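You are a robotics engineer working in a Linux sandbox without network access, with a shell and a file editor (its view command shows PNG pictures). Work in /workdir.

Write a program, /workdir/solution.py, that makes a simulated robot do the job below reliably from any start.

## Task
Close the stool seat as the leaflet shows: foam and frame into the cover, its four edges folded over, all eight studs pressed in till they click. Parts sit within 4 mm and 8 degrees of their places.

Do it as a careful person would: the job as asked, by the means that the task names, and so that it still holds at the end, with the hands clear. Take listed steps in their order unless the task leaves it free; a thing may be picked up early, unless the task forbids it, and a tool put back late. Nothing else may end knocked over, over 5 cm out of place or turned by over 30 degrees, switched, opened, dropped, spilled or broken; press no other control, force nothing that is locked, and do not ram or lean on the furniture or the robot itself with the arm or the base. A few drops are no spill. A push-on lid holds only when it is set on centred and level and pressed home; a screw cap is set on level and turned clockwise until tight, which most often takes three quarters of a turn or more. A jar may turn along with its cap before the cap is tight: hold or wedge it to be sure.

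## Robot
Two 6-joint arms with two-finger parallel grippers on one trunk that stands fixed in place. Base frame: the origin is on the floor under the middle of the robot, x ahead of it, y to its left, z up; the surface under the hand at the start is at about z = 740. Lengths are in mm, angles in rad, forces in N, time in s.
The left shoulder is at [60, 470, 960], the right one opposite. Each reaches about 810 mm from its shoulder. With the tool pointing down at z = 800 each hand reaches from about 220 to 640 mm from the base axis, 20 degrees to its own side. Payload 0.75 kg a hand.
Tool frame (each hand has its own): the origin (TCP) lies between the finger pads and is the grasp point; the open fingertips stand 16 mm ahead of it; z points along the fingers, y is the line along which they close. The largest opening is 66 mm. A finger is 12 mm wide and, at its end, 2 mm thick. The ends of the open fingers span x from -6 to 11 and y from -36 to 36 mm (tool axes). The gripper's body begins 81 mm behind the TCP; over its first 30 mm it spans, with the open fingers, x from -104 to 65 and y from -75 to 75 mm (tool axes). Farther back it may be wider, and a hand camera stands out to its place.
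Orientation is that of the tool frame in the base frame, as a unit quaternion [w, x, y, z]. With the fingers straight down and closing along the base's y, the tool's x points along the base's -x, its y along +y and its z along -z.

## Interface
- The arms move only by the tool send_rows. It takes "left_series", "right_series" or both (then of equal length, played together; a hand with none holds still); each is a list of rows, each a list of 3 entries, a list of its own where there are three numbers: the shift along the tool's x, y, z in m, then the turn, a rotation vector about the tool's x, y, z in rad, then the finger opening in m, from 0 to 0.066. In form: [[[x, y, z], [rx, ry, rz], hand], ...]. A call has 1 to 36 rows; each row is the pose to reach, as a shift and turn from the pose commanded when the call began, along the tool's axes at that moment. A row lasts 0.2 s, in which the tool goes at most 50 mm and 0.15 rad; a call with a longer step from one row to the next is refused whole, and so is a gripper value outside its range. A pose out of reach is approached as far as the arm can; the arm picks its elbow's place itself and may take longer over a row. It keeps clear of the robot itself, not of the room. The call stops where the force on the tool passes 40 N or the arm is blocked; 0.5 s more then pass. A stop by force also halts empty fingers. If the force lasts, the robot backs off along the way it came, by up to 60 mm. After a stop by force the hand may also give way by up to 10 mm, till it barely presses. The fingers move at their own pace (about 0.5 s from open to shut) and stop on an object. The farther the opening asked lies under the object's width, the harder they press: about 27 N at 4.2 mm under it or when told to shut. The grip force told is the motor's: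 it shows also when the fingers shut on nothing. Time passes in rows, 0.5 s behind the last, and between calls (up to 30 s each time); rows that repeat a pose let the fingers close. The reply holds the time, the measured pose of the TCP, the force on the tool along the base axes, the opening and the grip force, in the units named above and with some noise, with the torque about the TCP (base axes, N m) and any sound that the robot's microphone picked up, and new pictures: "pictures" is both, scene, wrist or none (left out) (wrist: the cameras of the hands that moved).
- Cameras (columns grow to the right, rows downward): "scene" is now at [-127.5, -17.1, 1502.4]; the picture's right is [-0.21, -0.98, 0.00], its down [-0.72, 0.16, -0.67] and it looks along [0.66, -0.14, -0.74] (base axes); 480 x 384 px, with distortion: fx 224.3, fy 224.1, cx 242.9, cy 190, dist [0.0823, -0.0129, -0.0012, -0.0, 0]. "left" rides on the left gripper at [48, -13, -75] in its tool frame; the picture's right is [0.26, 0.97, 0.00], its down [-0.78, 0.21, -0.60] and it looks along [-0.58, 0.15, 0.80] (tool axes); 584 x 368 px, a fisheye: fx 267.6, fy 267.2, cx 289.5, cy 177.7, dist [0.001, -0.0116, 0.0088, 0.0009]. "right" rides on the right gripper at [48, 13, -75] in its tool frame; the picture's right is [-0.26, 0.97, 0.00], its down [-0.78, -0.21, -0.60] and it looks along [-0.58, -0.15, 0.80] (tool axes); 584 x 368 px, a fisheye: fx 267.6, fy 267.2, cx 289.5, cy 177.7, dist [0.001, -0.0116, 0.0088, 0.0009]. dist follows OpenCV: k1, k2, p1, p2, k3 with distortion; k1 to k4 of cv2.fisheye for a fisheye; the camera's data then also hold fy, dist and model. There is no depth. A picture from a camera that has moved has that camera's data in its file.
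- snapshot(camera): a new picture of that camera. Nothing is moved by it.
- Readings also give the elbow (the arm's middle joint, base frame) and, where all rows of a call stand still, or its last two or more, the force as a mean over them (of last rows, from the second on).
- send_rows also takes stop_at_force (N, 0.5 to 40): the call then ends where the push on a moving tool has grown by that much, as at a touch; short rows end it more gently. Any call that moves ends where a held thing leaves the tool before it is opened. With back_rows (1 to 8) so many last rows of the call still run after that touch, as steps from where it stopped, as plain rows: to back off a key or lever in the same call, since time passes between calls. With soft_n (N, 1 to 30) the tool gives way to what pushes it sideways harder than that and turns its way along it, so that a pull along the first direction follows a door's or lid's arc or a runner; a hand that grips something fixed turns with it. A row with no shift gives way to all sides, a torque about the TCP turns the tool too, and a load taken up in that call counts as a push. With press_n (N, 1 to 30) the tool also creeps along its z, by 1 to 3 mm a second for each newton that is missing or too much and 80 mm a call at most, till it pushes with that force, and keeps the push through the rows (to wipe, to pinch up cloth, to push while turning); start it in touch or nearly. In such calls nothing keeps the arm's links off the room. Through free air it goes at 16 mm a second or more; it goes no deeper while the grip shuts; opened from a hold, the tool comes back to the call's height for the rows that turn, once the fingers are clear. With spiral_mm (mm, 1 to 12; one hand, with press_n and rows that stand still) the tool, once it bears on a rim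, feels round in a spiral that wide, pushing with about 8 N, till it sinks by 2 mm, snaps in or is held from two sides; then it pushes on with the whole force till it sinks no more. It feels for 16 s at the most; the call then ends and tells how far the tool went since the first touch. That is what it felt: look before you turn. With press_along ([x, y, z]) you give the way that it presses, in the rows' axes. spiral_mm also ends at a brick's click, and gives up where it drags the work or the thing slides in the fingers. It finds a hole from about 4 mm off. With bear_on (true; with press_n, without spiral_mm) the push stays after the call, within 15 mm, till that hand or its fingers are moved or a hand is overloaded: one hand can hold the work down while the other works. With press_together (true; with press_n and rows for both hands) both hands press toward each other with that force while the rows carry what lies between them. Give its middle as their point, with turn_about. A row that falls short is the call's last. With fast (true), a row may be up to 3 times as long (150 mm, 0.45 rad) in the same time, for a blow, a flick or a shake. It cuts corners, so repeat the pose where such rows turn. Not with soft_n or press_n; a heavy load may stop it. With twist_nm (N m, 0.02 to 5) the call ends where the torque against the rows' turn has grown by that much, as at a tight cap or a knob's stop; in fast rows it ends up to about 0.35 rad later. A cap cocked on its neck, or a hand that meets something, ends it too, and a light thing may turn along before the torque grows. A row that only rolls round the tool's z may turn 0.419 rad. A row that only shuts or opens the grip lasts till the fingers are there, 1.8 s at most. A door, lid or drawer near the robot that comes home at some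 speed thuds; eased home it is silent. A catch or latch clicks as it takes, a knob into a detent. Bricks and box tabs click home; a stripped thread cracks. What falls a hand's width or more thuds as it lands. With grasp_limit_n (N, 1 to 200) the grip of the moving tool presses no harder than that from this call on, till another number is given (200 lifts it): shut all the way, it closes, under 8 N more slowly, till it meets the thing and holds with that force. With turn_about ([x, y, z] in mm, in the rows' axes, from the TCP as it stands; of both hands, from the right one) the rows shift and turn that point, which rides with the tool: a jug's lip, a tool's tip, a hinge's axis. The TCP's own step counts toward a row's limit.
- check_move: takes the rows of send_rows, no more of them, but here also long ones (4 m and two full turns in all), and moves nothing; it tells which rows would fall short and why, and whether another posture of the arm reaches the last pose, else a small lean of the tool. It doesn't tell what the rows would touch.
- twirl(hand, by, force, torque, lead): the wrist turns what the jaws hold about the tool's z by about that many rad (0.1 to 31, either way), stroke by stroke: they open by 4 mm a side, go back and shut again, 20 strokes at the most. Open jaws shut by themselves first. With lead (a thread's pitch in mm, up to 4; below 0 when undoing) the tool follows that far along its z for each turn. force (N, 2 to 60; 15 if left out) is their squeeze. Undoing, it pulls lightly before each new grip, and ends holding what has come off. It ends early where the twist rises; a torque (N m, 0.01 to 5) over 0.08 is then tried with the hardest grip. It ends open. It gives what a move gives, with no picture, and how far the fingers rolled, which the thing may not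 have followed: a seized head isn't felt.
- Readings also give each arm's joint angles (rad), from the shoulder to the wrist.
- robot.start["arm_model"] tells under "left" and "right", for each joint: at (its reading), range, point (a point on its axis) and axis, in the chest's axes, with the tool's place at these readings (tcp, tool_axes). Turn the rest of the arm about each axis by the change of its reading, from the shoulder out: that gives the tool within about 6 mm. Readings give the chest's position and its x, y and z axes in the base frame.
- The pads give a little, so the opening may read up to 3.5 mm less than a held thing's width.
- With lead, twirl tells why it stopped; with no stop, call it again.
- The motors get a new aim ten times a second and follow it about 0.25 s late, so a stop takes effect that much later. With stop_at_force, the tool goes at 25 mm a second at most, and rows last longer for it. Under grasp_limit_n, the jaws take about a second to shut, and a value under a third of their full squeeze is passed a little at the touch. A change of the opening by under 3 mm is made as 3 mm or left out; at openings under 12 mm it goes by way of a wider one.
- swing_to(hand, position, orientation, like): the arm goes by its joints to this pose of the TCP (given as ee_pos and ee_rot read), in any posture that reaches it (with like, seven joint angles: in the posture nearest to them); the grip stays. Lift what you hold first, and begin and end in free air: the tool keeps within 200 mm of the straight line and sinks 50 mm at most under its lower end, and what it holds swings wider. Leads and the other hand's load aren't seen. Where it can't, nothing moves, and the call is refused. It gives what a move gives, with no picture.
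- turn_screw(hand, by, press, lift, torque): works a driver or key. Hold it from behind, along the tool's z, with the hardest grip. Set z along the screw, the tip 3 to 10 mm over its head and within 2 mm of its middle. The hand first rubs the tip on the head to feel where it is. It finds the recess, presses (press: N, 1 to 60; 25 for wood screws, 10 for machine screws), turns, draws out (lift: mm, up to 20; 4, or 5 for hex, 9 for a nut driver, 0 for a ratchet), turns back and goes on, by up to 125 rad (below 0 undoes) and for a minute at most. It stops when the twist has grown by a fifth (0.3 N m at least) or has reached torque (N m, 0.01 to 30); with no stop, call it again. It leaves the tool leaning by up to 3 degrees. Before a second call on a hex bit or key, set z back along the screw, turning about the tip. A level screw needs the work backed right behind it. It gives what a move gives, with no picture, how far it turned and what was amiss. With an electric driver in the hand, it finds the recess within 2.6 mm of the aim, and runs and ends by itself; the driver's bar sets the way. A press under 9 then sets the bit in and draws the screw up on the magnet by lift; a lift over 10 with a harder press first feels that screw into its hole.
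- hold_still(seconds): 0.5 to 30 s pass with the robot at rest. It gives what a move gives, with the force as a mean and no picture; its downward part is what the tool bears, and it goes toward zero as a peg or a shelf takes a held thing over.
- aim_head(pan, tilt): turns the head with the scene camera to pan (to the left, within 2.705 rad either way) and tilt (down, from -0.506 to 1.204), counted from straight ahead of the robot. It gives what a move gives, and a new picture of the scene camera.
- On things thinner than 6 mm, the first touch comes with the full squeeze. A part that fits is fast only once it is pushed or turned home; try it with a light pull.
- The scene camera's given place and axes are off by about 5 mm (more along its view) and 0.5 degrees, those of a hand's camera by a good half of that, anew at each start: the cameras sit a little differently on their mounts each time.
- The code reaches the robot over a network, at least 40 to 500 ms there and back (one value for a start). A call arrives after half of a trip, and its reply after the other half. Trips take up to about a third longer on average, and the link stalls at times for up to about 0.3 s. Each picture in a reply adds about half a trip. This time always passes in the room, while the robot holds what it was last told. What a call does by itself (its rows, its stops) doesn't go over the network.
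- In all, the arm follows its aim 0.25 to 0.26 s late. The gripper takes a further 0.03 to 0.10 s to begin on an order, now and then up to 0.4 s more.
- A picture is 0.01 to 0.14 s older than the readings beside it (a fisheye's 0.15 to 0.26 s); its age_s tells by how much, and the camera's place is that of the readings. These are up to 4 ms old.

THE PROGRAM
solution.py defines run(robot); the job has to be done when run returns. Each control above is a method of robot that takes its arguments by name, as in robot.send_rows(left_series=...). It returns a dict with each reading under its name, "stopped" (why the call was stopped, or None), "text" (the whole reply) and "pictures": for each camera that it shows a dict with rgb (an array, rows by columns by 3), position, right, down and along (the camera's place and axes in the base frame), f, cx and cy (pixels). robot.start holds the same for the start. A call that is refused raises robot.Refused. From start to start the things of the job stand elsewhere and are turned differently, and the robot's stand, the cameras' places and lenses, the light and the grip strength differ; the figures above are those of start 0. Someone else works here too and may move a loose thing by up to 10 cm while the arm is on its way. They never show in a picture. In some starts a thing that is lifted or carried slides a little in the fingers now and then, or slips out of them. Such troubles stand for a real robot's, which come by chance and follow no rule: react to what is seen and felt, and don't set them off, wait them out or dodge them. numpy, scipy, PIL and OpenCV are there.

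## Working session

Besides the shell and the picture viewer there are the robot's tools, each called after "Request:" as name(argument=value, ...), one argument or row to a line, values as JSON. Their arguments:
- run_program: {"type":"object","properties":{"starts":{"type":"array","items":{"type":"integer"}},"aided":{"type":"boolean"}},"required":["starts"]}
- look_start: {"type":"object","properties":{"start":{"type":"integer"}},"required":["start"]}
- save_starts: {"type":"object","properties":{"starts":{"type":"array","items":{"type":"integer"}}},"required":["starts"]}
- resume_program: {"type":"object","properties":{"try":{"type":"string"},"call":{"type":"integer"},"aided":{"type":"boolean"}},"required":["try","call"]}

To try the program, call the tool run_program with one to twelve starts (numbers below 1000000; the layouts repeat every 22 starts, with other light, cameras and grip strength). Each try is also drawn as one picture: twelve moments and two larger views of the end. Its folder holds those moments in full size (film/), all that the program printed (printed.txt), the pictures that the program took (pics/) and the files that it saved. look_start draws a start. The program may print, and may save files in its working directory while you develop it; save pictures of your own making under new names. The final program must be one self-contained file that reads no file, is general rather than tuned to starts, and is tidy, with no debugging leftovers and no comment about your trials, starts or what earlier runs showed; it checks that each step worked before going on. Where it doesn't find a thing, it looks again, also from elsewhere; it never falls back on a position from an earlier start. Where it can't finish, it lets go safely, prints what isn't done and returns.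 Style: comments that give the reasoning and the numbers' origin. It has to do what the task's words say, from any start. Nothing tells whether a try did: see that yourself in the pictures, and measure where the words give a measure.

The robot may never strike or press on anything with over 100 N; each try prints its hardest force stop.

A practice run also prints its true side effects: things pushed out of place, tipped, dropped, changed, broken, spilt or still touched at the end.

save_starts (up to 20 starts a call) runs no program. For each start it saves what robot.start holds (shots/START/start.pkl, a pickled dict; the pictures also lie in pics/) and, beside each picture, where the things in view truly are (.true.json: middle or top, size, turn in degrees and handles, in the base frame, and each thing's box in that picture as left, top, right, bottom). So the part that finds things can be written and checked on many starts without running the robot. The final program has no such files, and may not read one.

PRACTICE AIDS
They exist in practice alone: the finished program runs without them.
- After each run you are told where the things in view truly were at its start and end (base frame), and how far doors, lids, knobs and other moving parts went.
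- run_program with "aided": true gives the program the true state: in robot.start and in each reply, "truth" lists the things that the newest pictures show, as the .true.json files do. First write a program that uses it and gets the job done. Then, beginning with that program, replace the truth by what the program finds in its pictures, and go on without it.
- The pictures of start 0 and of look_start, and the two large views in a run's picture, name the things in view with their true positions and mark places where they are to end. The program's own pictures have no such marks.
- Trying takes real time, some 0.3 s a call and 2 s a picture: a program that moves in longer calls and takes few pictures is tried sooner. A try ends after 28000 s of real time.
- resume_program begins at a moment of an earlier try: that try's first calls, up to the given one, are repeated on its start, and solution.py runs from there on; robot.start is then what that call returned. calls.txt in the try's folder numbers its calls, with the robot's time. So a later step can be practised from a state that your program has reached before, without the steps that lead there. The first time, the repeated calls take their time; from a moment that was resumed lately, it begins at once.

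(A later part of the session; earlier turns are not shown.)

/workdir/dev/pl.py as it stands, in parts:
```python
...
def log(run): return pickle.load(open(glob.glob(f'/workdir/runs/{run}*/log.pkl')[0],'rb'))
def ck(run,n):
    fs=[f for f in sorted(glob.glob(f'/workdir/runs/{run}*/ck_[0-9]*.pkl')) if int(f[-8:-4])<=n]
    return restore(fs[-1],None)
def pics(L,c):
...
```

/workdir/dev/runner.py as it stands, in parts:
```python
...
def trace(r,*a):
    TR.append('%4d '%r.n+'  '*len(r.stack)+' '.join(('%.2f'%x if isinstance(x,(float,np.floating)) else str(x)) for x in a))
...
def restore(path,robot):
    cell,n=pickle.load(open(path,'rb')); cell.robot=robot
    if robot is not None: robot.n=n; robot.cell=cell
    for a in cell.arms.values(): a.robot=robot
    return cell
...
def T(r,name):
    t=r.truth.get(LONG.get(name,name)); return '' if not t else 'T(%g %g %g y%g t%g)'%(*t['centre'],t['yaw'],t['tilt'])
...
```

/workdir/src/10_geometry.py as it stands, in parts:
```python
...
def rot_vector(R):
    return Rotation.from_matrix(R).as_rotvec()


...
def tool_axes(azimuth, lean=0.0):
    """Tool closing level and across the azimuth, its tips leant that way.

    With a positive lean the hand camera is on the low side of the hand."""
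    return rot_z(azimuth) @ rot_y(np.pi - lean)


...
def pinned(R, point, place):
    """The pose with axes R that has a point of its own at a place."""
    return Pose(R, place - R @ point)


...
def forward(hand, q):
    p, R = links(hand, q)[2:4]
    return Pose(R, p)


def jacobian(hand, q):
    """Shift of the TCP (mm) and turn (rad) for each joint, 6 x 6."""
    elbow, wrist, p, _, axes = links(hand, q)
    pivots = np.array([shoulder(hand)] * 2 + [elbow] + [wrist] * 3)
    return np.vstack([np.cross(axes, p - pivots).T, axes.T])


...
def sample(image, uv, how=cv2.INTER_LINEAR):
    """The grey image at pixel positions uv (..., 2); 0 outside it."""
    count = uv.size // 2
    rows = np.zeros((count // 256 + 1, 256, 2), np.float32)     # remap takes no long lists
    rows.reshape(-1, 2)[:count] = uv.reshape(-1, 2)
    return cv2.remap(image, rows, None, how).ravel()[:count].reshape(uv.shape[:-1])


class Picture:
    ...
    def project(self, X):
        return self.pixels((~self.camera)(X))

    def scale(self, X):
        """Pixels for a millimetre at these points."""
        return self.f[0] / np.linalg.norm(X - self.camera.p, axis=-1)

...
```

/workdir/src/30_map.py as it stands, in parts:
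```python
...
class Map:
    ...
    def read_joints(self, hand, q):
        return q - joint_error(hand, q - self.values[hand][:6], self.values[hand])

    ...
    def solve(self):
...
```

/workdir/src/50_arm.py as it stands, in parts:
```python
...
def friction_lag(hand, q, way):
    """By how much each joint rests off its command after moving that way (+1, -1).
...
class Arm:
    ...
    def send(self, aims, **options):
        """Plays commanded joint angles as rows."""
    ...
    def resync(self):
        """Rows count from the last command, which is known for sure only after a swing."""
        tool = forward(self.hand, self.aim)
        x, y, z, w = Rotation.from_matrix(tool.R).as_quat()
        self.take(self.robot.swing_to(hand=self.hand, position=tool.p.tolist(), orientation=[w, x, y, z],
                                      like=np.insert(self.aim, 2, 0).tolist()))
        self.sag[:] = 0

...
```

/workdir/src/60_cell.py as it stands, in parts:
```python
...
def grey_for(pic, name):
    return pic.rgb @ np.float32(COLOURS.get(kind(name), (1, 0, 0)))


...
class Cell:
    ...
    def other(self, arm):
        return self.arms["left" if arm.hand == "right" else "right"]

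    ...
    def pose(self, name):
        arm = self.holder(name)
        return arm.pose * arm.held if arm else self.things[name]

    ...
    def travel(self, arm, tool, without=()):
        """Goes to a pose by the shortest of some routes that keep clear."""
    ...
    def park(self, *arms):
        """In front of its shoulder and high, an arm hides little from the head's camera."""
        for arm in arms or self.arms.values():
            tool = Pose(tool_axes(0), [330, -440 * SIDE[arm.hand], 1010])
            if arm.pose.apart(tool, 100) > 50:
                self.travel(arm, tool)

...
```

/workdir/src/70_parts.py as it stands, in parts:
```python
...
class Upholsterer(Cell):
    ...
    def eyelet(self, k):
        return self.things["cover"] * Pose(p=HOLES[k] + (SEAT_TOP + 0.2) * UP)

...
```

View /workdir/view/a.png

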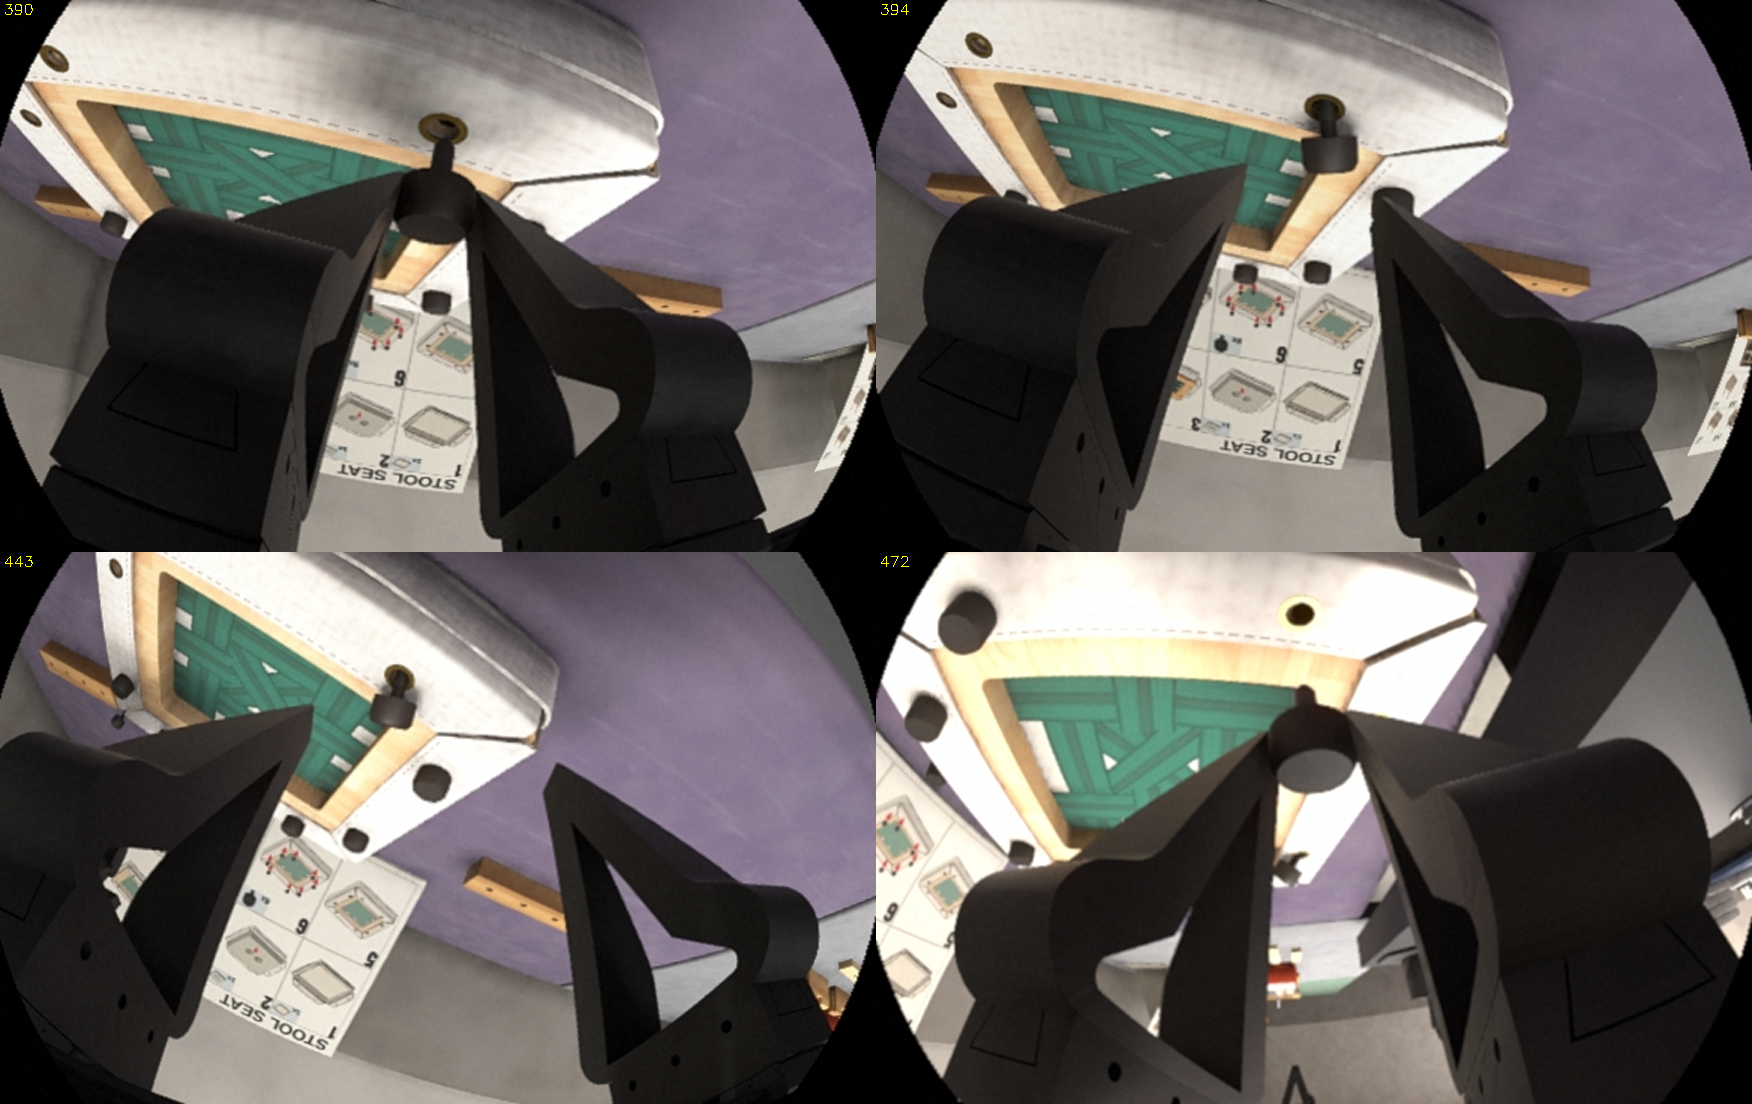

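```bash
cd /workdir/dev; cat > t1.py <<'E'
from pl import *
L=log('050'); prev={}
for e in L:
    if e['call']!='send_rows': continue
    h='left' if 'left_series' in e['args'] else 'right'
    q=read_joints(e['reply'],h); a=e['aims'][h] if e['aims'] else None
    e['h']=h; e['q']=q
# aims are logged before Arm.aim is updated: the aim of a call is that logged with the next call
for e,n in zip(L,L[1:]):
    if 'h' not in e: continue
    h=e['h']; a=n['aims'][h]; q=e['q']
    if h in prev and (306<=e['n']<=343 or 386<=e['n']<=392):
        q0,a0=prev[h]
        print(e['n'],'%2d'%len(e['args'][h+'_series']),'da',('%6.2f'*6)%tuple((a-a0)/DEG),' dq',('%6.2f'*6)%tuple((q-q0)/DEG),' lag',('%6.2f'*6)%tuple((q-a)/DEG),' dp',('%6.1f'*3)%tuple(forward(h,q)(TIP)-forward(h,q0)(TIP)))
    prev[h]=q,a
print(friction_lag('left',L[12]['q'],np.ones(6))/DEG,friction_lag('left',L[12]['q'],-np.ones(6))/DEG)
E
python3 t1.py
```

```text
306  2 da   0.00  0.00  0.00  0.00  0.00  0.00  dq   0.02 -0.05 -0.02  0.12 -0.23 -0.11  lag  -0.21  3.01  0.26  0.43  0.31 -0.23  dp    0.1  -1.2   0.9
307 10 da   0.13  4.79  2.46 -1.62 -3.74  2.37  dq   0.16  2.29  2.15 -1.78 -3.99  2.18  lag  -0.18  0.51 -0.05  0.27  0.06 -0.43  dp   -1.5   1.2 -31.6
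308  2 da   0.00 -2.67 -0.67 -0.13  0.54  0.11  dq  -0.00 -0.53  0.14 -0.40  0.08  0.80  lag  -0.19  2.64  0.76 -0.00 -0.39  0.27  dp    1.0   0.5   5.0
309  2 da   0.07  2.70  0.95  0.40 -0.73  0.00  dq   0.02  0.14  1.16  0.18 -0.96  0.00  lag  -0.24  0.09  0.97 -0.23 -0.62  0.27  dp   -3.3   1.6  -7.7
310  2 da  -0.40 -2.77 -0.60 -0.50 -0.61 -0.22  dq  -0.09  0.03 -0.59 -0.07 -0.17 -0.57  lag   0.08  2.89  0.98  0.20 -0.19 -0.08  dp    3.2  -2.1   3.8
311  2 da   0.38 -0.00  0.64  0.48  0.77  0.28  dq   0.24 -0.05  0.06  0.07  0.34  0.80  lag  -0.07  2.84  0.40 -0.20 -0.63  0.45  dp   -2.6  -0.8  -0.4
312  2 da  -0.45  0.00  0.00 -0.49  0.00 -0.25  dq  -0.33 -0.04  0.02 -0.01  0.43 -0.52  lag   0.05  2.80  0.42  0.28 -0.20  0.18  dp    1.8   3.9  -0.3
313  2 da   0.00  0.00  0.00  0.00  0.00  0.00  dq  -0.01 -0.05  0.01  0.00 -0.01  0.00  lag   0.04  2.75  0.43  0.28 -0.21  0.18  dp    0.1   0.0   0.4
314  2 da   0.47  2.87 -1.48  0.00  1.04 -0.38  dq   0.31  0.57 -0.85 -0.06  0.90 -0.69  lag  -0.12  0.45  1.07  0.22 -0.35 -0.13  dp   -1.5  -1.9  -2.0
315  2 da  -0.35  0.00 -0.41  0.00  0.31  0.34  dq  -0.17  0.13 -0.52 -0.01  0.17  0.17  lag   0.07  0.58  0.96  0.21 -0.49 -0.30  dp    2.6  -0.0   1.6
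316  2 da   0.44  0.00 -0.20  0.42  0.38  0.15  dq   0.20 -0.02 -0.27  0.05  0.54  0.63  lag  -0.17  0.57  0.90 -0.16 -0.33  0.18  dp   -1.5  -1.1   1.1
317  2 da  -0.37  0.00  0.00 -0.44  0.00 -0.31  dq  -0.11  0.06 -0.15 -0.06  0.07 -0.11  lag   0.09  0.63  0.75  0.22 -0.26  0.37  dp    1.3   0.7   0.2
318  2 da   0.40  0.00  0.00  0.42  0.22 -0.11  dq   0.07  0.03 -0.21  0.31  0.52 -0.57  lag  -0.23  0.66  0.54  0.10  0.04 -0.09  dp   -1.3  -0.2   0.0
319  2 da   0.00  0.00  0.00  0.00  0.00  0.00  dq   0.02  0.01 -0.06 -0.00  0.07  0.00  lag  -0.21  0.67  0.48  0.10  0.10 -0.09  dp   -0.0  -0.2   0.2
320 14 da  -0.43  1.29  2.62 -1.83 -4.70  2.21  dq  -0.19  0.94  2.00 -1.84 -4.71  2.18  lag   0.02  0.32 -0.14  0.09  0.09 -0.12  dp    3.9  -0.8 -14.9
321  7 da   0.40 -4.53 -0.08  1.22  2.39 -1.41  dq   0.26 -1.82  0.10  1.20  2.53 -1.20  lag  -0.11  3.03  0.03  0.07  0.23  0.09  dp   -5.7   1.3  14.5
322  2 da  -0.40  0.00 -0.02 -0.42 -0.47  0.00  dq  -0.31 -0.08  0.00  0.11 -0.12 -0.17  lag  -0.02  2.95  0.06  0.60  0.58 -0.08  dp    2.4   1.8   0.9
323  2 da   0.41  0.00  0.23  0.49 -0.26  0.00  dq   0.34 -0.07  0.07  0.13 -0.45 -0.11  lag  -0.10  2.87 -0.09  0.24  0.39 -0.20  dp   -2.2  -4.0   0.9
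324  2 da  -0.49  0.00  0.27 -0.45  0.00  0.00  dq  -0.27 -0.18  0.66 -0.41 -0.45  0.17  lag   0.12  2.69  0.30  0.28 -0.06 -0.03  dp    1.4   3.6  -1.4
325  2 da   0.38  0.00  0.24  0.34 -0.64  0.33  dq   0.16 -0.05  0.00  0.01 -0.04  0.29  lag  -0.10  2.64  0.07 -0.05  0.54 -0.07  dp   -1.1  -1.5   0.6
326  2 da  -0.40  0.00  0.18 -0.44 -0.16  0.00  dq  -0.39 -0.02  0.01  0.29 -0.21 -0.46  lag  -0.09  2.62 -0.10  0.68  0.49 -0.53  dp    2.7   2.1   0.3
327  2 da   0.00  0.00  0.00  0.00  0.00  0.00  dq  -0.01 -0.04  0.04 -0.01 -0.04  0.00  lag  -0.11  2.58 -0.06  0.67  0.46 -0.53  dp    0.1   0.1   0.2
328  9 da   1.07 -1.72  4.65 -6.73 -5.98  6.76  dq   0.91 -1.32  4.21 -6.47 -5.63  6.30  lag  -0.26  2.97 -0.50  0.93  0.81 -0.99  dp   -0.5  -2.3   0.1
329  2 da  -0.43  0.00  0.22  0.07 -0.12 -0.03  dq  -0.20 -0.20  0.88 -0.40 -0.99  0.46  lag  -0.04  2.77  0.15  0.46 -0.07 -0.50  dp    0.4   2.0  -1.7
330  2 da   0.35  0.00  0.24  0.00 -0.27  0.26  dq   0.21 -0.04  0.03 -0.12  0.03  0.40  lag  -0.18  2.72 -0.05  0.35  0.24 -0.36  dp   -1.5  -1.4   0.3
331  2 da  -0.41  0.00  0.12 -0.38 -0.11  0.19  dq  -0.26 -0.04  0.05  0.00  0.02 -0.06  lag  -0.03  2.68 -0.12  0.73  0.37 -0.61  dp    1.8   2.2   0.1
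332  2 da   0.37  0.00  0.16  0.48 -0.29  0.05  dq   0.30 -0.03  0.17 -0.40 -0.28  0.97  lag  -0.09  2.64 -0.12 -0.15  0.38  0.32  dp   -1.9  -2.3   0.0
333  2 da  -0.43  0.00  0.13 -0.59 -0.10 -0.19  dq  -0.17 -0.02  0.07 -0.00 -0.14 -0.80  lag   0.17  2.62 -0.18  0.44  0.34 -0.29  dp    1.2   1.1   0.0
334  2 da   0.00  0.00  0.00  0.00  0.00  0.00  dq  -0.08 -0.04  0.10 -0.11 -0.03  0.00  lag   0.09  2.58 -0.08  0.33  0.31 -0.29  dp    0.5   1.0  -0.1
335  2 da   0.43  2.44 -1.21  0.65  1.45  0.33  dq   0.18  0.28 -0.39  0.39  0.95  0.40  lag  -0.15  0.42  0.75  0.07 -0.19 -0.23  dp   -2.1   0.1  -2.2
336  2 da   0.00  0.00 -0.16  0.00  0.04 -0.37  dq   0.02  0.16 -0.30  0.12  0.09 -0.11  lag  -0.14  0.58  0.61  0.19 -0.14  0.03  dp    0.4  -0.9  -0.0
337  2 da   0.00  0.00 -0.29  0.00  0.43 -0.16  dq   0.02  0.01 -0.05 -0.24  0.40  0.11  lag  -0.12  0.60  0.84 -0.05 -0.18  0.31  dp   -0.0   1.2  -0.2
338  2 da   0.08  0.00 -0.18  0.00  0.11 -0.01  dq   0.04  0.01 -0.53 -0.05  0.39  0.00  lag  -0.16  0.61  0.50 -0.10  0.10  0.31  dp    1.3  -1.2   2.7
339  2 da   0.05  0.27  0.00 -0.10  0.19 -0.06  dq   0.05  0.09 -0.09  0.30  0.02 -0.57  lag  -0.16  0.43  0.41  0.30 -0.08 -0.20  dp   -0.7  -0.8  -0.6
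340  2 da  -0.38  0.00  0.00  0.11  0.14  0.00  dq  -0.17  0.04 -0.02  0.10  0.11  0.17  lag   0.05  0.47  0.40  0.28 -0.11 -0.03  dp    0.9   1.5  -0.6
341  2 da   0.00  0.00  0.00  0.00  0.00  0.00  dq  -0.00  0.01 -0.00 -0.00 -0.00  0.00  lag   0.05  0.48  0.39  0.28 -0.12 -0.03  dp   -0.0   0.0  -0.1
342 13 da  -0.26  1.64  0.99  0.40 -2.54  0.00  dq  -0.22  1.68  0.18 -0.22 -1.76  0.23  lag   0.09  0.52 -0.42 -0.34  0.67  0.20  dp    0.7   0.1 -16.4
343  3 da   0.00  0.00  0.00  0.00  0.00  0.00  dq  -0.04  0.08  0.01  0.62 -0.04 -0.23  lag   0.05  0.60 -0.41  0.28  0.63 -0.03  dp   -0.9  -0.3  -1.2
386  2 da   0.00  0.00  0.00  0.00  0.00  0.00  dq   0.00  0.15 -0.00 -0.11 -0.07  0.00  lag  -0.01  0.08 -0.02  0.32  0.46 -0.11  dp    0.1  -0.1  -1.0
387  9 da   0.00  3.24  1.80 -4.14 -3.37  5.65  dq  -0.06  3.45  1.43 -3.60 -3.68  4.76  lag  -0.07  0.29 -0.39  0.86  0.15 -1.01  dp    0.2   0.4 -29.3
388  2 da  -0.39 -1.93  0.10 -0.04  0.62 -0.17  dq  -0.43 -0.01  0.26 -0.40  0.20  0.40  lag  -0.11  2.21 -0.23  0.50 -0.28 -0.44  dp    3.3   3.9  -0.5
389  2 da   0.53 -0.09  0.06  0.46 -0.62  0.13  dq   0.28 -0.07  0.08  0.22 -0.20  0.00  lag  -0.36  2.23 -0.21  0.26  0.14 -0.57  dp   -2.6  -1.5  -0.2
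390  2 da   0.00  0.00  0.00  0.00  0.00  0.00  dq   0.01 -0.02  0.01  0.00  0.01  0.00  lag  -0.35  2.21 -0.20  0.26  0.15 -0.57  dp   -0.1  -0.0   0.1
391 13 da   0.37  4.46  0.43 -4.07 -1.17  4.45  dq   0.52  2.40  0.39 -4.43 -1.24  4.81  lag  -0.20  0.15 -0.24 -0.09  0.08 -0.21  dp    1.5  -1.8 -14.8
392  3 da   0.00  0.00  0.00  0.00  0.00  0.00  dq   0.10  0.29  0.08  0.03  0.03  0.23  lag  -0.10  0.44 -0.16 -0.07  0.11  0.02  dp   -1.1   0.9  -2.6
[-0.17  0.25 -0.05 -0.2  -0.1  -0.2 ] [0.17 2.85 0.65 0.2  0.4  0.2 ]
```

```bash
cd /workdir/dev; cat > exp.py <<'E'
def experiment(robot):
    c=restore('/workdir/runs/048_start3/ck_0295.pkl',robot)
    a=c.arms['left']
    c.travel(a,pinned(tool_axes(-25*DEG,30*DEG),TIP,[480,40,880]))
    print('q',a.read)
    def series(name,j,step,n,how):
        q0=a.read.copy(); a0=a.aim.copy(); out=[]
        for i in range(1,n+1):
            aim=a0.copy(); aim[j]+=i*step*DEG
            if how=='rows': a.send([aim,aim])
            elif how=='wig': w=aim.copy(); w[5]+=2*DEG; a.send([w,aim,aim])
            else: a.aim=aim; a.resync()
            out.append((a.read-q0)/DEG)
        trace(robot,name,j,step,how)
        for k in range(6): trace(robot,'   j%d'%k,' '.join('%5.2f'%o[k] for o in out))
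    for how in 'rows','wig','swing':
        series('s',4,0.1,16,how); series('s',4,-0.1,16,how); series('s',0,0.05,14,how); series('s',0,-0.05,14,how)
E
```

```text
(no output)
```

Request:
resume_program(
  try="048_start3",
  call=295,
  aided=true,
)

```text
start 3: the program ran to its end; ended at 808 s after 181 calls; force stops 0; side effects: none; picture: runs/051_start3/film.png
truly, at the start (base frame, mm): sewn seat cover middle [394.0, -57.0, 764.0], turned -101.0 degrees; cored foam cushion middle [360.0, 262.0, 760.0], turned -4.0 degrees; webbed stool frame middle [344.0, -415.0, 750.0], turned -2.0 degrees; seat stud middle [689.0, 220.0, 754.0], turned -39.0 degrees; seat stud middle [613.0, 215.0, 754.0], turned -160.0 degrees; seat stud middle [614.0, 292.0, 754.0], turned -133.0 degrees; seat stud middle [554.0, 158.0, 754.0], turned -42.0 degrees; seat stud middle [692.0, -342.0, 754.0], turned 0.0 degrees; seat stud middle [621.0, -356.0, 754.0], turned -108.0 degrees; seat stud middle [606.0, -290.0, 754.0], turned -31.0 degrees; right cover edge middle [365.0, -215.0, 790.0], turned to 132.0 degrees (shut 0.0, open 140.0); notched rail middle [418.0, 785.0, 764.0], turned -90.0 degrees; front cover edge middle [251.0, -30.0, 790.0], turned to 132.0 degrees (shut 0.0, open 140.0); back cover edge middle [537.0, -84.0, 790.0], turned to 132.0 degrees (shut 0.0, open 140.0); long cleat middle [353.0, 872.0, 746.0], turned -90.0 degrees; stud block middle [546.0, -360.0, 752.0], turned -90.0 degrees
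truly, at the end (base frame, mm): sewn seat cover middle [383.0, -15.0, 764.0], turned -103.0 degrees; cored foam cushion middle [381.0, -16.0, 764.0], turned -103.0 degrees; webbed stool frame middle [382.0, -13.0, 794.0], turned 77.0 degrees; seat stud middle [689.0, 220.0, 754.0], turned -39.0 degrees; seat stud middle [613.0, 215.0, 754.0], turned -160.0 degrees; seat stud middle [351.0, 114.0, 807.0], turned -75.0 degrees; seat stud middle [465.0, 88.0, 807.0], turned 20.0 degrees; seat stud middle [692.0, -342.0, 754.0], turned 0.0 degrees; seat stud middle [621.0, -356.0, 754.0], turned -108.0 degrees; seat stud middle [606.0, -290.0, 754.0], turned -31.0 degrees; back cover edge middle [492.0, -40.0, 803.0], turned to -0.0 degrees (shut 0.0, open 140.0); left cover edge middle [411.0, 110.0, 803.0], turned to -0.0 degrees (shut 0.0, open 140.0); front cover edge middle [273.0, 11.0, 803.0], turned to -0.0 degrees (shut 0.0, open 140.0); right cover edge middle [354.0, -139.0, 803.0], turned to -0.0 degrees (shut 0.0, open 140.0); leaflet middle [729.0, -29.0, 873.0], turned -94.0 degrees; stud block middle [546.0, 300.0, 752.0], turned -90.0 degrees
truly, parts that move: right cover edge turns from 0 (shut) to 140 (open) degrees: 132 at the start, -0 to 132 on the way, -0 at the end; front cover edge turns from 0 (shut) to 140 (open) degrees: 132 at the start, -0 to 132 on the way, -0 at the end; back cover edge turns from 0 (shut) to 140 (open) degrees: 132 at the start, -0 to 132 on the way, -0 at the end; left cover edge turns from 0 (shut) to 140 (open) degrees: -0 at the start, -0 to -0 on the way, -0 at the end
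q [ 0.85  0.62  1.31 -0.26  0.78  0.62]
calls 476 pics 0 real 118 s cpu 1
```

```bash
cd /workdir; cut -c5- runs/051_start3/trace.txt
```

```text
 s 4 0.10 rows
    j0  0.00 -0.00 -0.01  0.00 -0.01 -0.02 -0.02 -0.03 -0.11 -0.16 -0.16 -0.15 -0.15 -0.17 -0.16 -0.17
    j1  0.10  0.12  0.14  0.16  0.18  0.19  0.20  0.22  0.24  0.25  0.27  0.27  0.28  0.28  0.29  0.31
    j2 -0.19 -0.23 -0.24 -0.30 -0.40 -0.41 -0.42 -0.44 -0.49 -0.50 -0.49 -0.48 -0.48 -0.44 -0.39 -0.39
    j3  0.11  0.11  0.11  0.11  0.17  0.17  0.17  0.16  0.27  0.26  0.26  0.26  0.26  0.28  0.29  0.29
    j4 -0.01 -0.01 -0.02  0.30  0.42  0.41  0.40  0.40  0.57  0.56  0.56  0.69  0.68  0.66  0.69  0.72
    j5 -0.11 -0.11 -0.11 -0.23 -0.23 -0.23 -0.23 -0.23 -0.40 -0.40 -0.40 -0.40 -0.40 -0.40 -0.40 -0.40
 s 4 -0.10 rows
    j0  0.01 -0.01 -0.01 -0.01 -0.03 -0.02 -0.03 -0.02 -0.02 -0.02 -0.01 -0.01 -0.02 -0.01 -0.01 -0.02
    j1  0.02  0.04  0.05  0.07  0.07  0.08  0.08  0.13  0.14  0.14  0.16  0.16  0.17  0.18  0.20  0.21
    j2 -0.01 -0.01 -0.01 -0.08 -0.06 -0.07 -0.08 -0.28 -0.30 -0.30 -0.29 -0.29 -0.30 -0.31 -0.37 -0.38
    j3  0.00 -0.00 -0.00  0.11  0.11  0.11  0.11  0.11  0.11  0.11  0.11  0.11  0.11  0.11  0.12  0.11
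    j4  0.10  0.10  0.09  0.37  0.26  0.26  0.25  0.29  0.27  0.27 -0.24 -0.24 -0.26 -0.26 -0.23 -0.24
    j5  0.00  0.00  0.00 -0.11 -0.11 -0.11 -0.11 -0.11 -0.11 -0.11  0.00  0.00  0.00  0.00  0.00  0.00
 s 0 0.05 rows
    j0  0.01  0.03  0.05  0.07  0.15  0.16  0.28  0.29  0.28  0.35  0.39  0.46  0.52  0.59
    j1  0.03  0.04  0.03  0.03  0.06  0.08  0.05  0.06  0.08  0.11  0.11  0.15  0.15  0.14
    j2 -0.04 -0.04 -0.06 -0.07 -0.10 -0.12 -0.11 -0.13 -0.19 -0.22 -0.22 -0.24 -0.23 -0.22
    j3 -0.00  0.00  0.01 -0.02 -0.01 -0.01 -0.01 -0.00  0.11  0.10  0.11  0.10  0.11  0.00
    j4 -0.00 -0.00 -0.02 -0.02 -0.07 -0.09 -0.07 -0.09 -0.06 -0.07 -0.07 -0.09 -0.09 -0.08
    j5  0.00 -0.11 -0.11 -0.11 -0.11 -0.11  0.00  0.00 -0.23 -0.23 -0.23 -0.23 -0.11  0.00
 s 0 -0.05 rows
    j0  0.01  0.01  0.02  0.01 -0.05 -0.06 -0.10 -0.16 -0.32 -0.32 -0.34 -0.34 -0.43 -0.49
    j1  0.01  0.02  0.04  0.04  0.04  0.05  0.07  0.10  0.13  0.14  0.15  0.14  0.11  0.12
    j2  0.00  0.00 -0.01 -0.02 -0.04 -0.02 -0.03 -0.09 -0.11 -0.11 -0.11 -0.07 -0.03 -0.02
    j3  0.00  0.00  0.00  0.00  0.10  0.10  0.10  0.12  0.16  0.16 -0.01 -0.02 -0.01 -0.01
    j4 -0.00 -0.01 -0.02 -0.03 -0.04 -0.11 -0.12 -0.10 -0.12 -0.12 -0.12 -0.17 -0.24 -0.24
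    j5  0.00  0.00  0.00  0.00 -0.11 -0.11 -0.23 -0.29 -0.52 -0.52  0.17  0.17  0.11 -0.11
 s 4 0.10 wig
    j0 -0.07 -0.07 -0.05 -0.07 -0.06 -0.07 -0.07 -0.06 -0.06 -0.09 -0.08 -0.08 -0.09 -0.10 -0.11 -0.09
    j1  0.03  0.02  0.05  0.05  0.04  0.05  0.06  0.07  0.04  0.06  0.09  0.07  0.08  0.09  0.09  0.11
    j2  0.02  0.08  0.09  0.13  0.17  0.23  0.33  0.33  0.34  0.31  0.24  0.30  0.29  0.25  0.22  0.20
    j3  0.10  0.10 -0.01  0.13  0.01  0.02 -0.10 -0.10 -0.10  0.01  0.18 -0.11 -0.11 -0.00  0.00 -0.11
    j4 -0.17 -0.14 -0.15 -0.12 -0.01  0.02  0.16  0.27  0.46  0.83  0.89  0.82  0.81  1.07  1.25  1.34
    j5 -0.11  0.40  0.40  0.29  0.40  0.63  0.29  0.63  0.11  0.29  0.23  0.29  0.23  0.23  0.23  0.11
 s 4 -0.10 wig
    j0 -0.02  0.01 -0.00 -0.02 -0.01  0.01 -0.01 -0.02 -0.04 -0.03 -0.04 -0.04 -0.03 -0.04 -0.06 -0.05
    j1 -0.05  0.00 -0.03 -0.02 -0.01 -0.02  0.04  0.02 -0.01 -0.01 -0.03 -0.00  0.02  0.01  0.02  0.02
    j2  0.11  0.02  0.06  0.11  0.09  0.10  0.08  0.12  0.12  0.12  0.18  0.14  0.12  0.20  0.13  0.13
    j3  0.28 -0.11  0.28 -0.12 -0.18  0.29  0.11 -0.01  0.28 -0.01 -0.01  0.22 -0.01  0.10 -0.01 -0.01
    j4 -0.22 -0.10 -0.43 -0.51 -0.53 -0.64 -0.72 -0.92 -1.02 -1.20 -1.23 -1.30 -1.44 -1.85 -1.43 -1.60
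    j5  0.00  0.29  0.17  0.52  0.29  0.11  0.40  0.17  0.00  0.57  0.17  0.11  0.17  0.00  0.29  0.57
 s 0 0.05 wig
    j0  0.03  0.02  0.11  0.12  0.25  0.25  0.45  0.45  0.44  0.46  0.60  0.60  0.60  0.73
    j1  0.02 -0.01  0.01  0.01  0.01  0.02  0.03  0.07  0.05  0.07  0.07  0.03  0.01  0.03
    j2  0.01  0.03  0.03  0.00 -0.01 -0.04 -0.04 -0.08 -0.03 -0.06 -0.07 -0.07 -0.04 -0.04
    j3  0.01  0.24  0.23  0.23  0.13  0.24 -0.16  0.12  0.01  0.24 -0.29  0.11  0.12  0.41
    j4 -0.23  0.13 -0.10 -0.29 -0.02 -0.04 -0.04 -0.04 -0.12 -0.03 -0.04  0.09 -0.12 -0.12
    j5 -0.29 -0.57 -0.17 -0.40 -0.57 -0.46 -0.17 -0.29 -0.40 -0.29  0.11 -0.17 -0.17 -0.46
 s 0 -0.05 wig
    j0  0.07  0.08  0.07 -0.07 -0.10 -0.12 -0.14 -0.28 -0.27 -0.38 -0.49 -0.49 -0.54 -0.64
    j1  0.00  0.02  0.00  0.00  0.02  0.03  0.01  0.02  0.02  0.01  0.00  0.03  0.01  0.04
    j2 -0.03 -0.06 -0.01  0.01 -0.01 -0.03  0.01  0.02  0.03  0.05  0.07  0.00  0.02 -0.01
    j3 -0.59 -0.29 -0.81 -0.16 -0.57 -0.29 -0.58 -0.17 -0.40 -0.16 -0.28 -0.11 -0.11 -0.13
    j4  0.21  0.04 -0.00  0.00 -0.01  0.08 -0.11 -0.11  0.02  0.03 -0.21  0.22  0.24  0.21
    j5  0.57  0.17  0.57  0.00  0.46  0.06  0.57  0.17  0.17  0.00  0.40 -0.34  0.00  0.17
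 s 4 0.10 swing
    j0 -0.01 -0.00 -0.00  0.02  0.02  0.01  0.02  0.03  0.04  0.04  0.03  0.03  0.03  0.03  0.04  0.03
    j1  0.00 -0.02 -0.01 -0.02 -0.02 -0.03 -0.03 -0.03 -0.02 -0.02 -0.03 -0.03 -0.05 -0.05 -0.03 -0.03
    j2 -0.01  0.10  0.10  0.13  0.09  0.09  0.10  0.10  0.11  0.12  0.13  0.15  0.21  0.22  0.14  0.13
    j3 -0.06 -0.17 -0.17 -0.40 -0.40 -0.40 -0.40 -0.40 -0.45 -0.45 -0.45 -0.45 -0.45 -0.28 -0.28 -0.28
    j4 -0.12 -0.23 -0.23  0.41  0.44  0.45  0.45  0.46  0.46  0.47  0.48  0.49  0.46  1.38  1.51  1.51
    j5  0.00  0.00  0.00  0.00  0.00  0.00  0.00  0.00  0.00  0.00  0.00  0.11  0.11 -0.11 -0.11 -0.17
 s 4 -0.10 swing
    j0 -0.00  0.01 -0.01 -0.01  0.01  0.01  0.01  0.01  0.01  0.01  0.03  0.03  0.02  0.02  0.03  0.03
    j1  0.00 -0.00 -0.02 -0.05 -0.06 -0.05 -0.06 -0.06 -0.07 -0.06 -0.04 -0.04 -0.05 -0.05 -0.04 -0.05
    j2 -0.02 -0.04 -0.06  0.00  0.04  0.04  0.05  0.03  0.03  0.02 -0.03 -0.03 -0.04 -0.04 -0.05 -0.05
    j3 -0.00 -0.00 -0.12 -0.12 -0.11 -0.11 -0.11 -0.11 -0.11 -0.11 -0.28 -0.28 -0.28 -0.28 -0.28 -0.28
    j4 -0.01  0.08 -0.15 -0.25 -0.62 -0.62 -0.61 -0.62 -0.62 -0.64 -0.85 -0.85 -1.14 -1.14 -1.15 -1.15
    j5  0.00  0.00  0.29  0.29  0.06  0.06  0.06  0.06  0.06  0.06  0.29  0.29  0.17  0.17  0.17  0.17
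 s 0 0.05 swing
    j0  0.01  0.05  0.10  0.13  0.14  0.15  0.21  0.30  0.31  0.38  0.39  0.40  0.44  0.45
    j1  0.02  0.03  0.03  0.02  0.05  0.05  0.04  0.02  0.02  0.01  0.01  0.01  0.02  0.01
    j2 -0.06 -0.06 -0.07 -0.08 -0.12 -0.11 -0.09 -0.03 -0.02  0.01  0.05  0.06  0.06  0.07
    j3  0.01  0.02  0.01  0.02  0.51  0.17  0.18  0.12  0.13  0.11  0.52  0.52  0.52  0.52
    j4  0.03  0.03  0.02  0.01  0.02 -0.38 -0.40 -0.35 -0.35 -0.40 -0.59 -0.59 -0.59 -0.58
    j5  0.00  0.00  0.00  0.00 -0.52 -0.11  0.00  0.11  0.11  0.23 -0.17 -0.17 -0.17 -0.17
 s 0 -0.05 swing
    j0  0.02  0.03  0.02  0.02  0.02 -0.03 -0.10 -0.15 -0.26 -0.27 -0.28 -0.28 -0.28 -0.29
    j1 -0.00  0.01 -0.02  0.01  0.01 -0.02 -0.02 -0.00  0.00 -0.01  0.00 -0.02 -0.01 -0.02
    j2 -0.03 -0.03  0.02 -0.03 -0.03  0.02  0.03 -0.01  0.03  0.02  0.02  0.07  0.07  0.08
    j3  0.00  0.01  0.06  0.06  0.06  0.06  0.16  0.18  0.29  0.29 -0.51 -0.52 -0.52 -0.52
    j4 -0.02 -0.02 -0.06 -0.02 -0.02 -0.06 -0.05 -0.00 -0.10 -0.10 -0.10 -0.14 -0.14 -0.13
    j5  0.00  0.00 -0.11 -0.11 -0.11 -0.34 -0.34 -0.40 -0.52 -0.52  0.29  0.29  0.29  0.29
```

```bash
cd /workdir/dev; cat > exp.py <<'E'
def experiment(robot):
    c=restore('/workdir/runs/048_start3/ck_0295.pkl',robot)
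    rng=np.random.default_rng(1); PT=np.array([15,0,31.])
    def creep(self,place,share):
        J=jacobian(self.hand,self.q); now=self.pose
        J=J[:3]+np.cross(J[3:].T,now.R@(PT)).T
        step=np.r_[np.linalg.solve(J[:,:3],place-now(PT)),0,0,0]
        way=np.where(np.abs(step)>0.03*DEG,np.sign(step),self.way)
        step*=np.abs(step)>0.03*DEG
        jump=friction_lag(self.hand,self.read,self.way)-friction_lag(self.hand,self.read,way)
        self.way=way; aim=self.aim+step+jump*np.array([share,0.9,share,0,0,0])
        self.send([(self.aim+aim)/2,aim])
    for hand,spots in (('left',[(480,40,-25),(300,80,-8),(350,110,0),(470,-60,-40)]),('right',[(410,-140,92),(466,-105,11),(300,-115,105),(280,-40,60)])):
        a=c.arms[hand]; c.park(c.other(a))
        for x,y,az in spots:
            for share in (0.3,0.6):
                R=tool_axes(az*DEG,30*DEG); E=np.array([x,y,850.])
                c.travel(a,pinned(R,PT,E+[0,0,35]))
                E[:2]+=rng.normal(0,2,2)
                a.go(pinned(R,PT,E+[0,0,9]),pace=6)
                out=[a.pose(PT)-E]
                for h in (7,5,3,1.5,0,-1.5,-3,-5,-8,-12):
                    creep(a,E+[0,0,min(h,out[-1][2]-0.5)],share); out.append(a.pose(PT)-E)
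                trace(robot,hand,x,y,share,'|',' '.join('%.1f@%.0f'%(np.hypot(*o[:2]),o[2]) for o in out),' tilt %.1f'%(np.linalg.norm(rot_vector(a.pose.R@R.T))/DEG))
E
```

```text
(no output)
```

Request:
resume_program(
  try="048_start3",
  call=295,
  aided=false,
)

```text
start 3: the program ran to its end; ended at 870 s after 193 calls; force stops 0; side effects: none; picture: runs/052_start3/film.png
truly, at the start (base frame, mm): sewn seat cover middle [394.0, -57.0, 764.0], turned -101.0 degrees; cored foam cushion middle [360.0, 262.0, 760.0], turned -4.0 degrees; webbed stool frame middle [344.0, -415.0, 750.0], turned -2.0 degrees; seat stud middle [689.0, 220.0, 754.0], turned -39.0 degrees; seat stud middle [613.0, 215.0, 754.0], turned -160.0 degrees; seat stud middle [614.0, 292.0, 754.0], turned -133.0 degrees; seat stud middle [554.0, 158.0, 754.0], turned -42.0 degrees; seat stud middle [692.0, -342.0, 754.0], turned 0.0 degrees; seat stud middle [621.0, -356.0, 754.0], turned -108.0 degrees; seat stud middle [606.0, -290.0, 754.0], turned -31.0 degrees; right cover edge middle [365.0, -215.0, 790.0], turned to 132.0 degrees (shut 0.0, open 140.0); notched rail middle [418.0, 785.0, 764.0], turned -90.0 degrees; front cover edge middle [251.0, -30.0, 790.0], turned to 132.0 degrees (shut 0.0, open 140.0); back cover edge middle [537.0, -84.0, 790.0], turned to 132.0 degrees (shut 0.0, open 140.0); long cleat middle [353.0, 872.0, 746.0], turned -90.0 degrees; stud block middle [546.0, -360.0, 752.0], turned -90.0 degrees
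truly, at the end (base frame, mm): sewn seat cover middle [383.0, -15.0, 764.0], turned -103.0 degrees; cored foam cushion middle [381.0, -16.0, 764.0], turned -103.0 degrees; webbed stool frame middle [382.0, -13.0, 794.0], turned 77.0 degrees; seat stud middle [689.0, 220.0, 754.0], turned -39.0 degrees; seat stud middle [613.0, 215.0, 754.0], turned -160.0 degrees; seat stud middle [351.0, 114.0, 807.0], turned -75.0 degrees; seat stud middle [465.0, 88.0, 807.0], turned 20.0 degrees; seat stud middle [580.0, -8.0, 754.0], turned -102.0 degrees; seat stud middle [692.0, -342.0, 754.0], turned 0.0 degrees; seat stud middle [621.0, -356.0, 754.0], turned -108.0 degrees; seat stud middle [606.0, -290.0, 754.0], turned -31.0 degrees; front cover edge middle [273.0, 11.0, 803.0], turned to -0.0 degrees (shut 0.0, open 140.0); right cover edge middle [354.0, -139.0, 803.0], turned to -0.0 degrees (shut 0.0, open 140.0); left cover edge middle [411.0, 110.0, 803.0], turned to -0.0 degrees (shut 0.0, open 140.0); back cover edge middle [492.0, -40.0, 803.0], turned to -0.0 degrees (shut 0.0, open 140.0); stud block middle [546.0, 300.0, 752.0], turned -90.0 degrees
truly, parts that move: right cover edge turns from 0 (shut) to 140 (open) degrees: 132 at the start, -0 to 132 on the way, -0 at the end; front cover edge turns from 0 (shut) to 140 (open) degrees: 132 at the start, -0 to 132 on the way, -0 at the end; back cover edge turns from 0 (shut) to 140 (open) degrees: 132 at the start, -0 to 132 on the way, -0 at the end; left cover edge turns from 0 (shut) to 140 (open) degrees: -0 at the start, -0 to -0 on the way, -0 at the end
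calls 488 pics 0 real 137 s cpu 2
```

```bash
cd /workdir; cut -c5- runs/052_start3/trace.txt
```

```text
 left 480 40 0.30 | 0.2@10 1.1@4 1.1@1 0.6@1 0.6@0 0.2@0 0.6@-1 0.3@-4 0.3@-5 0.4@-6 0.8@-14  tilt 1.7
 left 480 40 0.60 | 0.8@9 1.0@7 0.5@6 2.1@0 1.3@-1 0.4@-2 0.1@-3 0.5@-3 1.3@-4 1.5@-6 1.0@-11  tilt 1.3
 left 300 80 0.30 | 1.4@11 0.8@6 0.5@5 0.9@3 1.2@1 1.9@-1 2.1@-3 1.9@-3 2.2@-3 0.6@-8 0.4@-11  tilt 1.7
 left 300 80 0.60 | 1.9@11 0.5@7 0.6@4 0.9@2 0.6@1 0.5@0 1.1@-0 0.6@-2 0.5@-6 1.0@-9 1.3@-13  tilt 2.3
 left 350 110 0.30 | 1.6@10 1.1@8 0.7@4 1.2@2 1.5@0 0.8@-1 0.5@-1 0.4@-2 1.0@-4 1.1@-7 0.9@-12  tilt 1.9
 left 350 110 0.60 | 1.3@10 0.3@8 1.2@3 1.1@2 0.7@1 0.4@0 0.6@-2 0.6@-3 1.3@-5 1.0@-6 0.8@-12  tilt 1.9
 left 470 -60 0.30 | 3.3@8 1.4@6 0.8@5 1.3@2 1.7@-1 0.4@-2 0.3@-2 0.2@-2 1.0@-4 1.1@-8 0.2@-11  tilt 1.1
 left 470 -60 0.60 | 2.6@9 1.0@5 0.4@3 0.5@3 0.4@1 0.3@1 0.7@-3 0.6@-4 0.7@-5 1.6@-5 0.5@-12  tilt 1.2
 right 410 -140 0.30 | 1.1@9 1.3@6 0.9@6 0.5@2 1.0@-0 1.2@-1 0.9@-2 0.5@-3 0.7@-3 0.5@-9 1.4@-14  tilt 2.2
 right 410 -140 0.60 | 1.0@10 0.5@7 1.6@7 1.8@1 0.9@-2 0.7@-2 0.6@-2 0.9@-3 0.9@-4 0.5@-8 0.4@-11  tilt 2.2
 right 466 -105 0.30 | 0.6@8 1.1@6 0.5@3 0.6@3 0.6@3 0.2@0 0.3@-0 1.6@-5 1.0@-6 1.4@-8 1.2@-13  tilt 1.9
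 right 466 -105 0.60 | 0.6@9 0.6@7 0.8@6 0.7@2 1.5@-0 0.9@0 1.1@-1 0.9@-3 0.6@-5 1.0@-9 0.7@-12  tilt 1.5
 right 300 -115 0.30 | 1.9@9 2.9@5 1.1@4 2.3@4 1.9@4 0.9@-0 1.4@-3 1.3@-4 1.1@-5 0.6@-8 0.8@-12  tilt 2.2
 right 300 -115 0.60 | 1.0@10 0.8@7 1.8@4 0.5@3 0.2@2 0.4@1 0.5@-2 0.5@-4 0.5@-5 0.9@-6 0.9@-14  tilt 2.4
 right 280 -40 0.30 | 0.8@10 1.5@6 0.5@5 0.2@3 0.8@2 0.7@-0 1.2@-2 0.7@-3 0.3@-5 0.5@-8 0.3@-11  tilt 2.0
 right 280 -40 0.60 | 1.6@10 0.8@7 1.4@3 1.1@2 1.0@1 0.6@0 0.6@-1 1.2@-1 0.9@-6 0.2@-7 2.4@-14  tilt 2.0
```

```bash
cd /workdir/dev; cat > t1.py <<'E'
from pl import *
L=log('050'); c=ck('050',470); P_=pics(L,c)
def fe(pic,k,mode):
    ring=c.eyelet(k)
    if mode==0: grey=grey_for(pic,'eyelet'); fl=.45
    else: grey=400*pic.rgb[...,2]/(pic.rgb[...,0]+10); fl=mode
    grey = np.maximum(grey, fl * np.percentile(sample(grey, pic.project(ring(1.5 * EYELET.points))), 70))
    reaches = np.maximum(np.array([4, 2.5, 0, 0]) * pic.scale(ring.p), 2); b=None
    for x, y in np.vstack([[0, 0], 6 * RING[::2]]):
        fit = Fit(pic, grey, EYELET, ring + [x, y, 0], reaches, [3, 3, 0.7], 0.01)
        if b is None or fit.count>b.count: b=fit
        if fit.count >= 16 and fit.share > 0.75: return fit
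    return b
for n,k in ((306,2),(313,2),(359,7),(366,7),(386,0),(390,0),(430,3),(437,3),(472,5),(480,5),(487,5)):
    if n not in P_: print([m for m in P_ if m>472]); continue
    p=P_[n]; print(n,k,*['| %d/%d %s g%.1f'%(f.count,f.seen.sum(),f.pose.p,f.x[6]) for f in (fe(p,k,m) for m in (0,.7,.8))])
p=P_[472]; u=p.project(fe(p,5,.8).pose.p).astype(int); print(p.rgb[u[1],u[0]-16:u[0]+1].T.astype(int))
E
python3 t1.py
```

```text
306 2 | 40/40 [501.27  28.71 808.84] g-0.6 | 40/40 [501.4   28.68 808.62] g-0.3 | 40/40 [501.3   28.73 808.79] g-0.6
313 2 | 34/40 [501.7   29.33 809.15] g-0.8 | 35/40 [501.96  29.27 808.91] g-0.6 | 35/40 [501.73  29.33 809.13] g-0.8
359 7 | 40/40 [ 413.27 -142.89  808.64] g-0.3 | 40/40 [ 413.22 -142.82  808.59] g-0.2 | 40/40 [ 413.33 -142.93  808.69] g-0.4
366 7 | 36/40 [ 413.25 -142.79  808.83] g-0.6 | 38/40 [ 413.25 -142.49  808.61] g-0.4 | 36/40 [ 413.2  -142.78  808.95] g-0.7
386 0 | 40/40 [301.32  77.07 808.49] g-0.3 | 40/40 [301.52  77.1  808.22] g0.0 | 40/40 [301.4   77.08 808.37] g-0.2
390 0 | 36/40 [301.2   77.16 808.41] g-0.5 | 36/40 [301.54  77.19 808.16] g-0.2 | 36/40 [301.32  77.18 808.32] g-0.4
430 3 | 40/40 [ 467.79 -106.35  808.66] g-0.4 | 40/40 [ 467.96 -106.33  808.4 ] g-0.0 | 40/40 [ 467.83 -106.32  808.6 ] g-0.4
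437 3 | 34/40 [ 467.51 -106.3   808.78] g-0.6 | 36/40 [ 467.78 -106.29  808.38] g-0.0 | 35/40 [ 467.56 -106.29  808.66] g-0.4
472 5 | 23/40 [ 300.37 -118.02  808.19] g0.8 | 23/40 [ 300.1  -118.21  808.18] g0.8 | 23/40 [ 300.33 -117.97  808.28] g0.6
[476, 477, 479, 483, 484, 486, 490, 491, 493, 497, 498, 500, 504, 505, 507, 511, 512, 514]
[476, 477, 479, 483, 484, 486, 490, 491, 493, 497, 498, 500, 504, 505, 507, 511, 512, 514]
[[255 255 252 251 255 255 255 255 255 191 130  97  71  48  41  42  41]
 [241 242 240 242 253 255 254 255 253 178 112  77  50  28  23  23  24]
 [226 224 211 197 196 197 201 206 206 135  77  50  27   7   3   4   3]]
```

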